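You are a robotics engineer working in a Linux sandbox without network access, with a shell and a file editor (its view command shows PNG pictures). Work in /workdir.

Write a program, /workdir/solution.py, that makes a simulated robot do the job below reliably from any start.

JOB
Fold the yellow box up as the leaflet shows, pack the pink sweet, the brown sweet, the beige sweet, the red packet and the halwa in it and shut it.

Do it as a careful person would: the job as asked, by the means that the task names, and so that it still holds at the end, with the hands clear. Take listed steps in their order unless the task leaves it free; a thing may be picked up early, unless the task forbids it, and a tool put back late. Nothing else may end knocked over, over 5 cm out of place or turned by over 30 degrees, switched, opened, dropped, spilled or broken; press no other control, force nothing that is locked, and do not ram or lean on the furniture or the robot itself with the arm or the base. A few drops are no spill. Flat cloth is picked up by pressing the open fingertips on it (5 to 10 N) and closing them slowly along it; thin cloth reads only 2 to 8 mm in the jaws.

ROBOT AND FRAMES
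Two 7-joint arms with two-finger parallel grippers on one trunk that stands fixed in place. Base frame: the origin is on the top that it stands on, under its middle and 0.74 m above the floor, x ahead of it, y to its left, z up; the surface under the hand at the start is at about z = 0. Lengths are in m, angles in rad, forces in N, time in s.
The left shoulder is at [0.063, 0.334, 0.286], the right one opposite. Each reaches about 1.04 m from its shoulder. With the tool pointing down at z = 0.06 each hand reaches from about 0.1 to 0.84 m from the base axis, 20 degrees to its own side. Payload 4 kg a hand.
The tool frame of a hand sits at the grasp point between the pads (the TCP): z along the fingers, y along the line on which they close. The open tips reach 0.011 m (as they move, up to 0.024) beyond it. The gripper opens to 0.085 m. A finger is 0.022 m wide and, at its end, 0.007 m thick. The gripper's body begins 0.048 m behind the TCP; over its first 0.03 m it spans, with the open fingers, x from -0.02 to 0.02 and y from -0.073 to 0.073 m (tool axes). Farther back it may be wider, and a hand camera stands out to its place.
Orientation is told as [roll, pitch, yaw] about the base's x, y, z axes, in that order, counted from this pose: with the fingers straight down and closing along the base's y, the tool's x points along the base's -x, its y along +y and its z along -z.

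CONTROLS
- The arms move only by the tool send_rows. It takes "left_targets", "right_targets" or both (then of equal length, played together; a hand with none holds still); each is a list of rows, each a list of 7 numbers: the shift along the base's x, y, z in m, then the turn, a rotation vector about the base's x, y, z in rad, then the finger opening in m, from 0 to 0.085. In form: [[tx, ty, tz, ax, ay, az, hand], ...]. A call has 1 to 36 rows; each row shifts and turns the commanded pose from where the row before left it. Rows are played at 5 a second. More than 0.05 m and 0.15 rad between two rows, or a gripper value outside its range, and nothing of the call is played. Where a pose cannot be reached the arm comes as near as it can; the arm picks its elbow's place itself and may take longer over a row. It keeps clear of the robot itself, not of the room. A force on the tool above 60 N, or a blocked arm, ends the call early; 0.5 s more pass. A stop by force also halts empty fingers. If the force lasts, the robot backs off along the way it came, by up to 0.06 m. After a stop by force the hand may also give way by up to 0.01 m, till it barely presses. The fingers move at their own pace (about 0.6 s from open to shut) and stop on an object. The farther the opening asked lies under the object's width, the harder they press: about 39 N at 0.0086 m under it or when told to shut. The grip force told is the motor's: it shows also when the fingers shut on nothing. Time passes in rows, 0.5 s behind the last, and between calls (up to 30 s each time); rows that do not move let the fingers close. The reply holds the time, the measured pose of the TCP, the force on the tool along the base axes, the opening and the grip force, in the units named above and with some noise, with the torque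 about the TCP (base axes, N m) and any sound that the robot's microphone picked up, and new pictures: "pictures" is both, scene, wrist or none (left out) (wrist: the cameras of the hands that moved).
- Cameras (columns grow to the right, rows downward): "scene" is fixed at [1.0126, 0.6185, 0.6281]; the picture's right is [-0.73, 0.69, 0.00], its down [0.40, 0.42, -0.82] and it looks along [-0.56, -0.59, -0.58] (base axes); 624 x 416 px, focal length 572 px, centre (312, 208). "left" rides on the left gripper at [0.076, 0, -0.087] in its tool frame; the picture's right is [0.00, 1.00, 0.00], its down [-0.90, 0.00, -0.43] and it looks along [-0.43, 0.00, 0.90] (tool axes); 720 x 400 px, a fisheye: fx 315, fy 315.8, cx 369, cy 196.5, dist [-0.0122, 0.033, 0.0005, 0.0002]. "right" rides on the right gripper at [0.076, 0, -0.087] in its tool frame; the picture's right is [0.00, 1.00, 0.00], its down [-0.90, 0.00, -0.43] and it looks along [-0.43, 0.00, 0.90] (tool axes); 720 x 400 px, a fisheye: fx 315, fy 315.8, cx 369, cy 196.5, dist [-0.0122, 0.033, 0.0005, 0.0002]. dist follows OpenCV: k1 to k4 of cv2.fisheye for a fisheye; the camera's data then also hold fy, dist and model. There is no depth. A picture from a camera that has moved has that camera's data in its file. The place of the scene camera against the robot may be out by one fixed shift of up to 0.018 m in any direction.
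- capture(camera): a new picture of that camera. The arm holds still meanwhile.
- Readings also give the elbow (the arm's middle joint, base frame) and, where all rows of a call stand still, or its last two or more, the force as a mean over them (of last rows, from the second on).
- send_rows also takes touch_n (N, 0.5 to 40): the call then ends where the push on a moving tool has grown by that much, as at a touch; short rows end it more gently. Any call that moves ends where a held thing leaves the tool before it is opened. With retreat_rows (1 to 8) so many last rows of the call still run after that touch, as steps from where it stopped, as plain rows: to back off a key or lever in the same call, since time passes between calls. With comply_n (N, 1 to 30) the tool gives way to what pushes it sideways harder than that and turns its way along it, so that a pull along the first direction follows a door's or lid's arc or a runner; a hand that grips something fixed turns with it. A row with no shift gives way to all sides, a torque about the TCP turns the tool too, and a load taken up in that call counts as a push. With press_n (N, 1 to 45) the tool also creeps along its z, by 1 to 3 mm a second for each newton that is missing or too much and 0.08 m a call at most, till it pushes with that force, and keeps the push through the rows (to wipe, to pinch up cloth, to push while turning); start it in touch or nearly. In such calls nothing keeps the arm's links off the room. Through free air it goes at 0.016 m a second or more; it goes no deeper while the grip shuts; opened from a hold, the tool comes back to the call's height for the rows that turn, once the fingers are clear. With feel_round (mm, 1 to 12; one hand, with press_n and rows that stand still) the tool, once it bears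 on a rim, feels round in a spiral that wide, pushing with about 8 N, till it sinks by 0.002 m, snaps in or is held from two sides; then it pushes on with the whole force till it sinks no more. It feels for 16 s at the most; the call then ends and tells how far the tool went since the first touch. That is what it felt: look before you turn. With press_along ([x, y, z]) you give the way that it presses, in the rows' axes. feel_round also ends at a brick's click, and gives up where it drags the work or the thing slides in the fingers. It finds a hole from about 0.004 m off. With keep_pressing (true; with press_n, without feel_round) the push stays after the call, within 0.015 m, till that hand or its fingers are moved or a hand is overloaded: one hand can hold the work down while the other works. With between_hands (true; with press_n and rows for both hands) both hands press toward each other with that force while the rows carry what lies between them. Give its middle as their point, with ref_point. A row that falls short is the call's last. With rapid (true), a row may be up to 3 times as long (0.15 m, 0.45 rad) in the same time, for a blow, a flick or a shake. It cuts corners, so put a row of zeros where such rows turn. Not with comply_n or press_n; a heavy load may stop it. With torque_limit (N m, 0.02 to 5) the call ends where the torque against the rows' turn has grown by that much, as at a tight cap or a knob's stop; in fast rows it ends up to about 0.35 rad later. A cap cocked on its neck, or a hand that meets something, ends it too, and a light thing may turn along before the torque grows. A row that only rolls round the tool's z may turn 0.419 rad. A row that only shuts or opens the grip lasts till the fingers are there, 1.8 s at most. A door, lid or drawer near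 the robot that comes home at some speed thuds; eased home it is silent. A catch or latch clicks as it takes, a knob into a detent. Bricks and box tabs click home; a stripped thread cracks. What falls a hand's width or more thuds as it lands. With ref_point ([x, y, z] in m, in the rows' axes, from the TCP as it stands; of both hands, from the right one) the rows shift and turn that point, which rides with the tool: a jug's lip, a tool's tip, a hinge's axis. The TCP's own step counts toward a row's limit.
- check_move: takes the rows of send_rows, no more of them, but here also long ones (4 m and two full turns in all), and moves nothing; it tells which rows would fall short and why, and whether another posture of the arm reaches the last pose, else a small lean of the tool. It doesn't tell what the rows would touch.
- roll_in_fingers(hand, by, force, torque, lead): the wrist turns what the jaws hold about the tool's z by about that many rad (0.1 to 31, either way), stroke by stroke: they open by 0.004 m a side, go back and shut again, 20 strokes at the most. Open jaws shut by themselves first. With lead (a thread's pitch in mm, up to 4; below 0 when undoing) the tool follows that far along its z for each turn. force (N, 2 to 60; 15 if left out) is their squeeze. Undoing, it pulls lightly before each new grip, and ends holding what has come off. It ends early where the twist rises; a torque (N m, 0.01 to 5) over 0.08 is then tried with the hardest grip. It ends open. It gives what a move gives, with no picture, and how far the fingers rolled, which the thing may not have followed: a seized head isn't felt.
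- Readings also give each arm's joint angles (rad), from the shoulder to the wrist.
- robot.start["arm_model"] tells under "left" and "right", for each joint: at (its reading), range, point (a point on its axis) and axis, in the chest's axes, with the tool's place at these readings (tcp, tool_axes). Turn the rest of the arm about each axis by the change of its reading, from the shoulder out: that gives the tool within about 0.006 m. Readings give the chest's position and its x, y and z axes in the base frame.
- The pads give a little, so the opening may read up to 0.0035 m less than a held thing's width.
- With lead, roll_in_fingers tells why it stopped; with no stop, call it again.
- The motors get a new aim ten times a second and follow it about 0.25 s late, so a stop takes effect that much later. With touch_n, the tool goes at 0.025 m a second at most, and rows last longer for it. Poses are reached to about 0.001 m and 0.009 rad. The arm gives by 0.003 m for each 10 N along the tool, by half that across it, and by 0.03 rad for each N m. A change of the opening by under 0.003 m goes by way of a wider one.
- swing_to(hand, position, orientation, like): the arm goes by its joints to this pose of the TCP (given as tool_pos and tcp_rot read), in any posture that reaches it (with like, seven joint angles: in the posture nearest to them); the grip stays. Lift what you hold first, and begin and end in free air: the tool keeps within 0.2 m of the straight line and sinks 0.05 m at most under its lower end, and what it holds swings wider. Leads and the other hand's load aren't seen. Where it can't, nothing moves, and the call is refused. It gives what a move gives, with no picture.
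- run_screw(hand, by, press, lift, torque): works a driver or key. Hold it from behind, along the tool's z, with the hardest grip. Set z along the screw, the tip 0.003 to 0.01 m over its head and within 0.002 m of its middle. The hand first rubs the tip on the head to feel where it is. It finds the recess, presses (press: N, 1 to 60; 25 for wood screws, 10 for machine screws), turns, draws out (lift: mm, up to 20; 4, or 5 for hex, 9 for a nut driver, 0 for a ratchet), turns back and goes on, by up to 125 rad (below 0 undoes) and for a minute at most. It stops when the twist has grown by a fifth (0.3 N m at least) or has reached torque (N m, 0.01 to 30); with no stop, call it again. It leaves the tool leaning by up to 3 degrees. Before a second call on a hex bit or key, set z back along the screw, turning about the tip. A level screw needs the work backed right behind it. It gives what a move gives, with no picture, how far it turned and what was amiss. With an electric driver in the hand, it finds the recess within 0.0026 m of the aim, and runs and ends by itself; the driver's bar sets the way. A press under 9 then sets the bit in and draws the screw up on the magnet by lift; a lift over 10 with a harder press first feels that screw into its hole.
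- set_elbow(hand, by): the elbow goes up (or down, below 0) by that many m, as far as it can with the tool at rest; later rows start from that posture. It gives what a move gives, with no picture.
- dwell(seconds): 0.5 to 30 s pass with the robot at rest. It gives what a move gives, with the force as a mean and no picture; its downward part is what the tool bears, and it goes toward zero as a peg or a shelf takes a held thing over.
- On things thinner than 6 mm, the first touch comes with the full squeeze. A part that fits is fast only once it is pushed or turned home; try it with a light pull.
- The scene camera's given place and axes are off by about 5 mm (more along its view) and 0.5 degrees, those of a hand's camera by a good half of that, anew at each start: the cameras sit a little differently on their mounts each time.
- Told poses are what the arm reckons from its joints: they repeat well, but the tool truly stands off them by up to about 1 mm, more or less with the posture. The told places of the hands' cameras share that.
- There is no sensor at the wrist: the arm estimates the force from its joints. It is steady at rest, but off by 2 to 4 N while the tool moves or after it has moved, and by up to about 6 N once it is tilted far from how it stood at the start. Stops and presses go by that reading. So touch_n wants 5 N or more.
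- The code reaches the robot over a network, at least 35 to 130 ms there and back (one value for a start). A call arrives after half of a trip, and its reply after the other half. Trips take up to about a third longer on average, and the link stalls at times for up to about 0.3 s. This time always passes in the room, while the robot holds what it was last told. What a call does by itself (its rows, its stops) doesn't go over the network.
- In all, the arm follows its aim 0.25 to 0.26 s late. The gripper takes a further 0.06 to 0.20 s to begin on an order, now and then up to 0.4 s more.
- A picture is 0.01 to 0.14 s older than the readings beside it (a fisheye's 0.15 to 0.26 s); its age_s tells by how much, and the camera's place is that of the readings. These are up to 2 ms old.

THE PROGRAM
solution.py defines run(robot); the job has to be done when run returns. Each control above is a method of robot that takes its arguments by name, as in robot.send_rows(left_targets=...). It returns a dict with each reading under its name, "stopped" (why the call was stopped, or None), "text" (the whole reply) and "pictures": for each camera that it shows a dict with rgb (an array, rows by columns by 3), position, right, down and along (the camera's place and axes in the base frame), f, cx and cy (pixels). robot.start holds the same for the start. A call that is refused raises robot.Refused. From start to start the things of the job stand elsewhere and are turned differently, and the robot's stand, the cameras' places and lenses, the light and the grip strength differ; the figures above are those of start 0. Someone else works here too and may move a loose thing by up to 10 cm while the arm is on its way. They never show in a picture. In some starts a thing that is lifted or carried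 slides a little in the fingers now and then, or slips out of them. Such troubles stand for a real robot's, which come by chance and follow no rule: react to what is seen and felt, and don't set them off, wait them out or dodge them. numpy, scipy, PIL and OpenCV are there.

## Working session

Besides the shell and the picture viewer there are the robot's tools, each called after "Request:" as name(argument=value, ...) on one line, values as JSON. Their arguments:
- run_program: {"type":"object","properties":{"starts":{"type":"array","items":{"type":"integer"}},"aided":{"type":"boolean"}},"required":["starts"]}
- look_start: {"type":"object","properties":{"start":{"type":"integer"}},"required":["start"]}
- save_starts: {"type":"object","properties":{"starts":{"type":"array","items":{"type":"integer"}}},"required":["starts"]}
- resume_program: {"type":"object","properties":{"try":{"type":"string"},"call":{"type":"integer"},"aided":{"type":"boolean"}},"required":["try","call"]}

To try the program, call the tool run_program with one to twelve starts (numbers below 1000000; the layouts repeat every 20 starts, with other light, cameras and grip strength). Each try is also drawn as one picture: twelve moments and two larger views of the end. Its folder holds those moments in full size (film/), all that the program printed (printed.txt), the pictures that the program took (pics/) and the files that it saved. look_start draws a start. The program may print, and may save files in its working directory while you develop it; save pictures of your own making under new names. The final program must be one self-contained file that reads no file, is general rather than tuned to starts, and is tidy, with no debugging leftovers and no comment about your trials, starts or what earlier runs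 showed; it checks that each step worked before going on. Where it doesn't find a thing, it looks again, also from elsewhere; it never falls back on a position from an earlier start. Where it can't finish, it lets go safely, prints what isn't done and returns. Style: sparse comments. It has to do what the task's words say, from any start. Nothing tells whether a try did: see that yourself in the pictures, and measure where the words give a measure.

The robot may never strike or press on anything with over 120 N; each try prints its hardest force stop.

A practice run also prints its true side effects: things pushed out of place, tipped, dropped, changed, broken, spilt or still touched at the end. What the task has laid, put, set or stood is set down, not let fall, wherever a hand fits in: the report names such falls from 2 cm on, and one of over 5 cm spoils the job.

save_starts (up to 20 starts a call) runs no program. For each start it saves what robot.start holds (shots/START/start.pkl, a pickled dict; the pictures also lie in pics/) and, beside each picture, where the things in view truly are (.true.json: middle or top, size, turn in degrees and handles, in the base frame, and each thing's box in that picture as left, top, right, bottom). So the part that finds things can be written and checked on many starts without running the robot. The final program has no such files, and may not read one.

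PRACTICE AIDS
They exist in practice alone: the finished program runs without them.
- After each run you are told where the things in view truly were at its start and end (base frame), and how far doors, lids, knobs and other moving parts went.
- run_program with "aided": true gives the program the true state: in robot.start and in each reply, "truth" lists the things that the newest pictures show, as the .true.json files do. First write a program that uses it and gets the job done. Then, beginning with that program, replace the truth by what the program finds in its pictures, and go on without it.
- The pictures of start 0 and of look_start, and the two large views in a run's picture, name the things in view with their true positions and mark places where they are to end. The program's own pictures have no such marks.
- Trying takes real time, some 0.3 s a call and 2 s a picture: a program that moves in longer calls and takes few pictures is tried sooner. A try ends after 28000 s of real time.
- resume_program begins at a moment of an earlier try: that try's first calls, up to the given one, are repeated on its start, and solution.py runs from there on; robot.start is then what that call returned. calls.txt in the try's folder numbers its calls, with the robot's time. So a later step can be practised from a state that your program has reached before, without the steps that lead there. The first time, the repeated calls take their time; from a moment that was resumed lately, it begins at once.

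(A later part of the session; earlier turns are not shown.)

View /workdir/v/end.png

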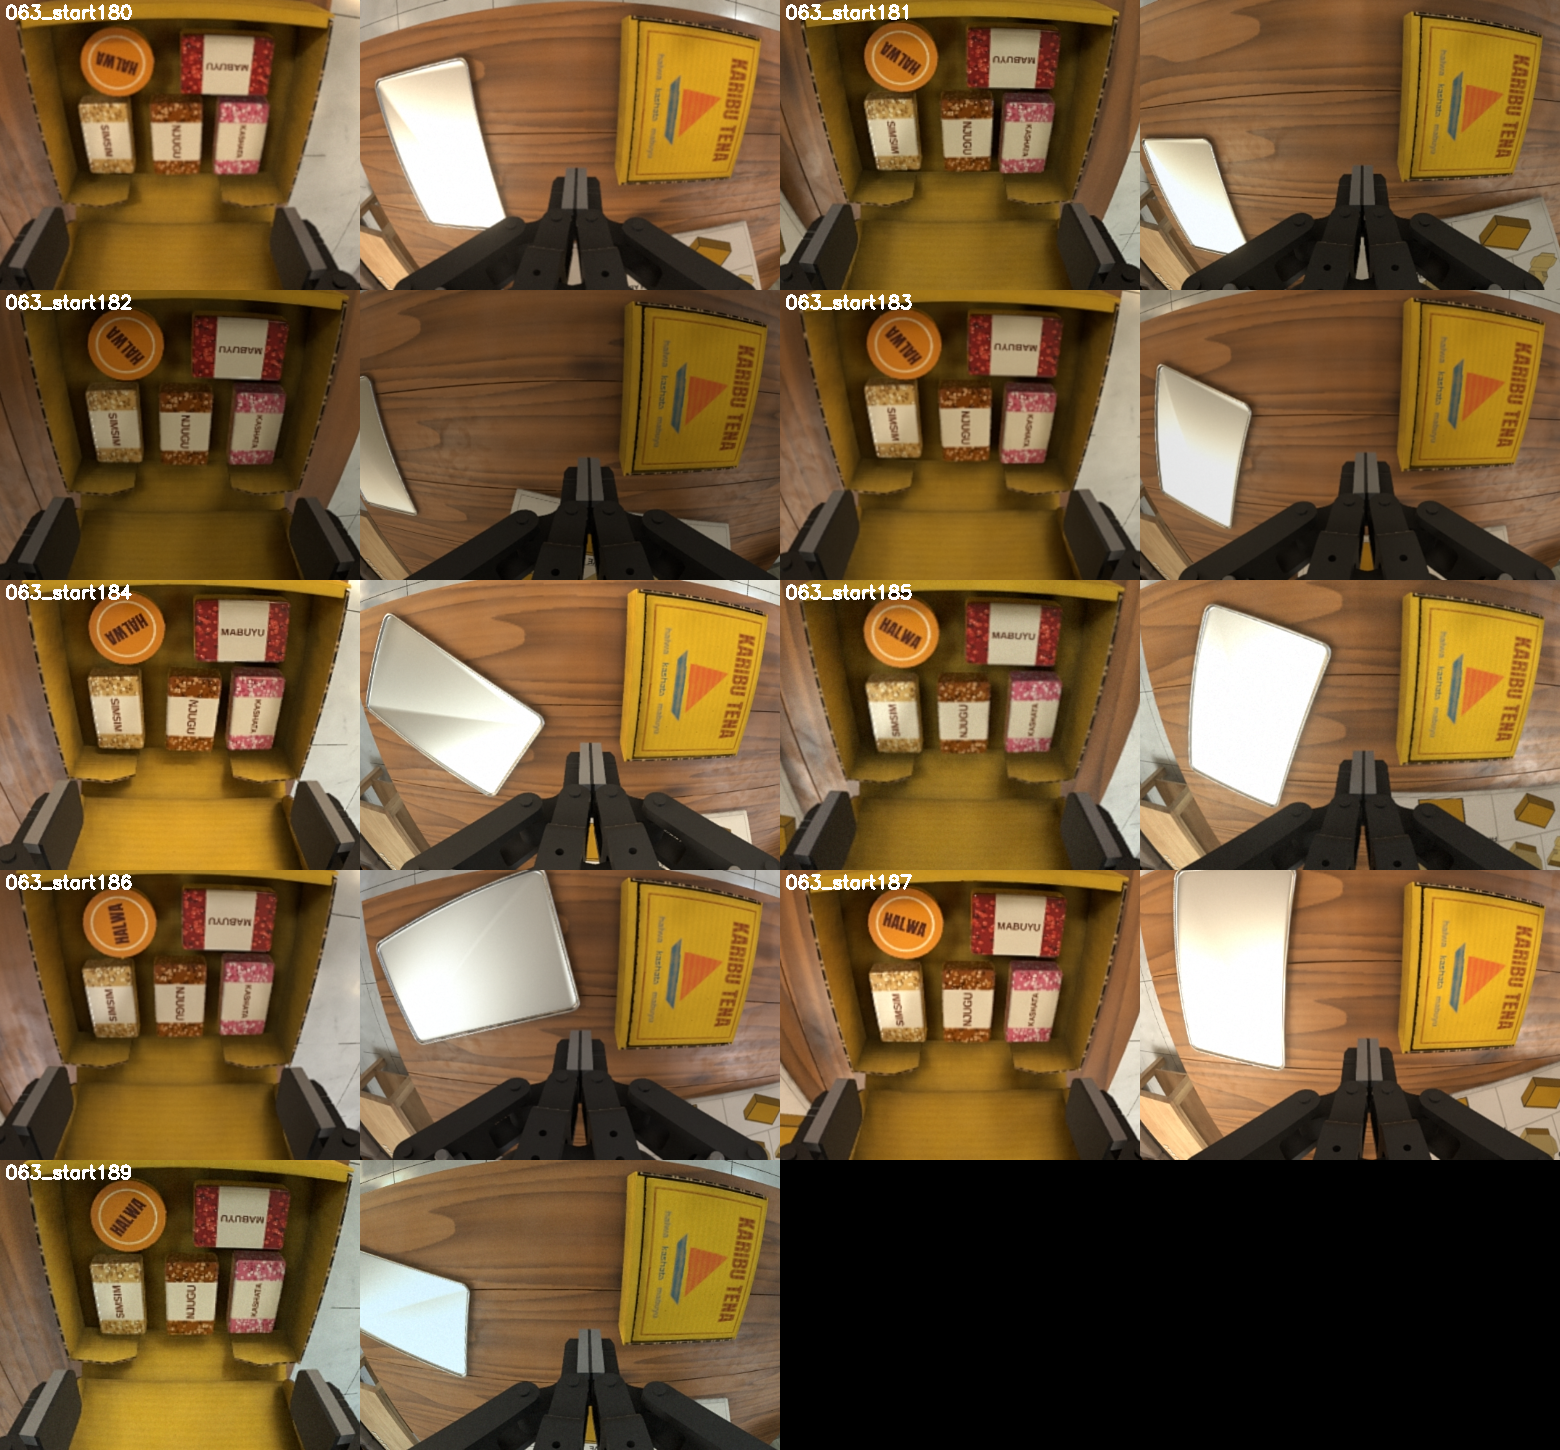

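View /workdir/v/pk.png

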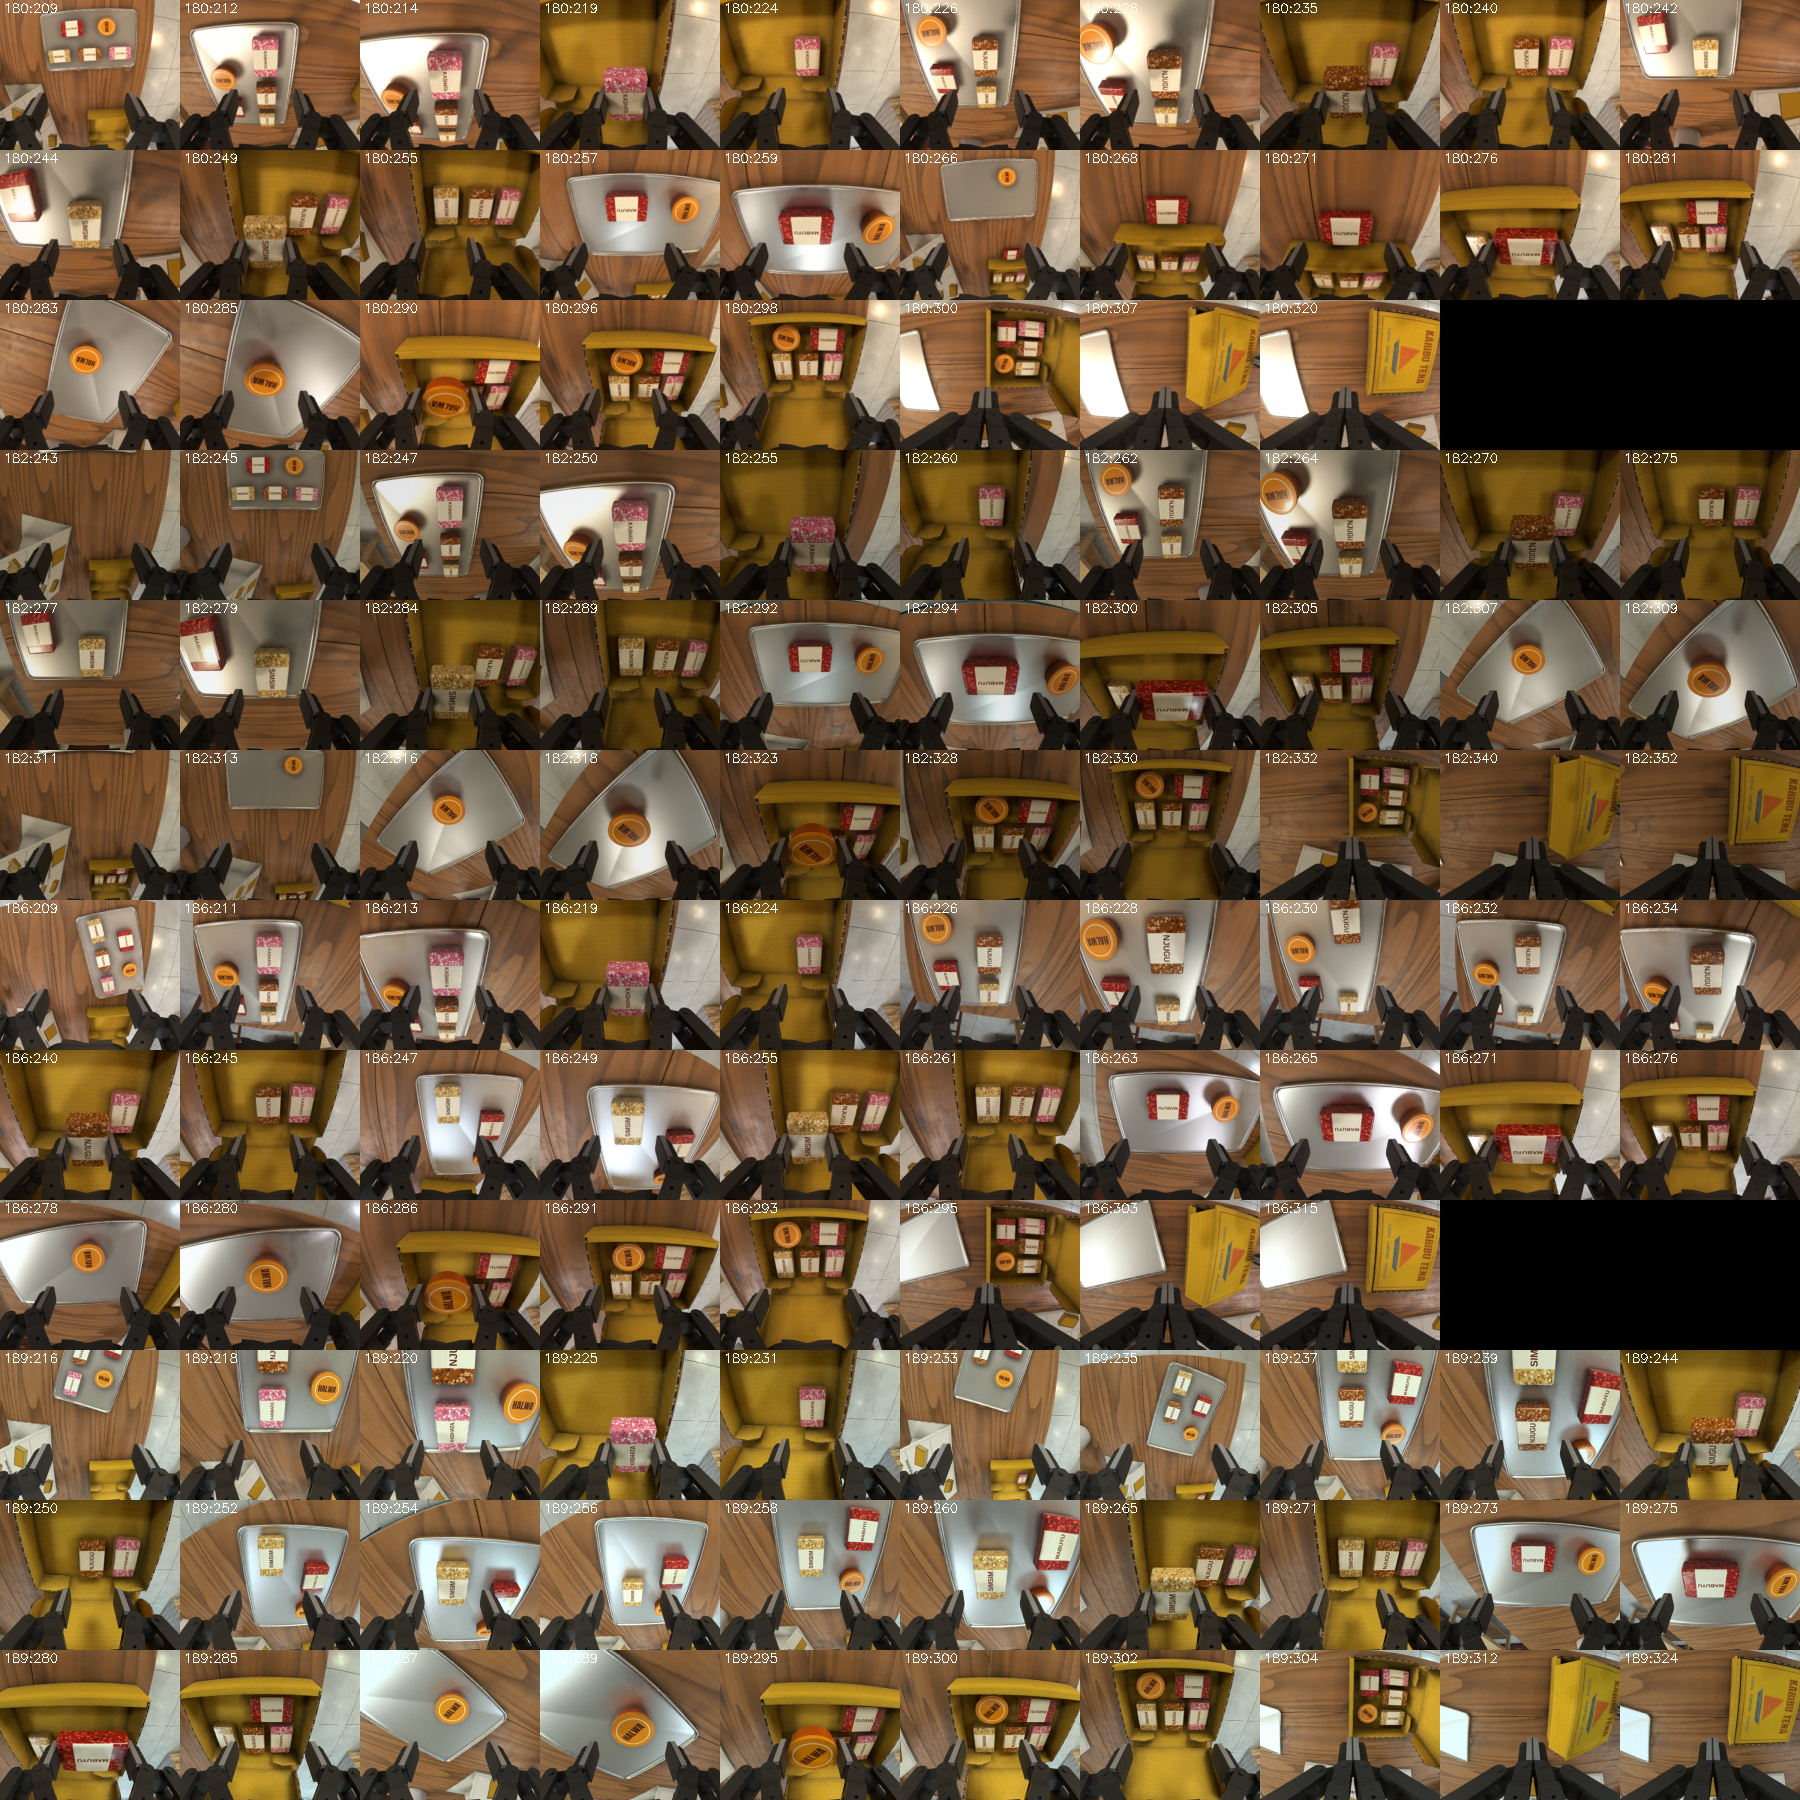

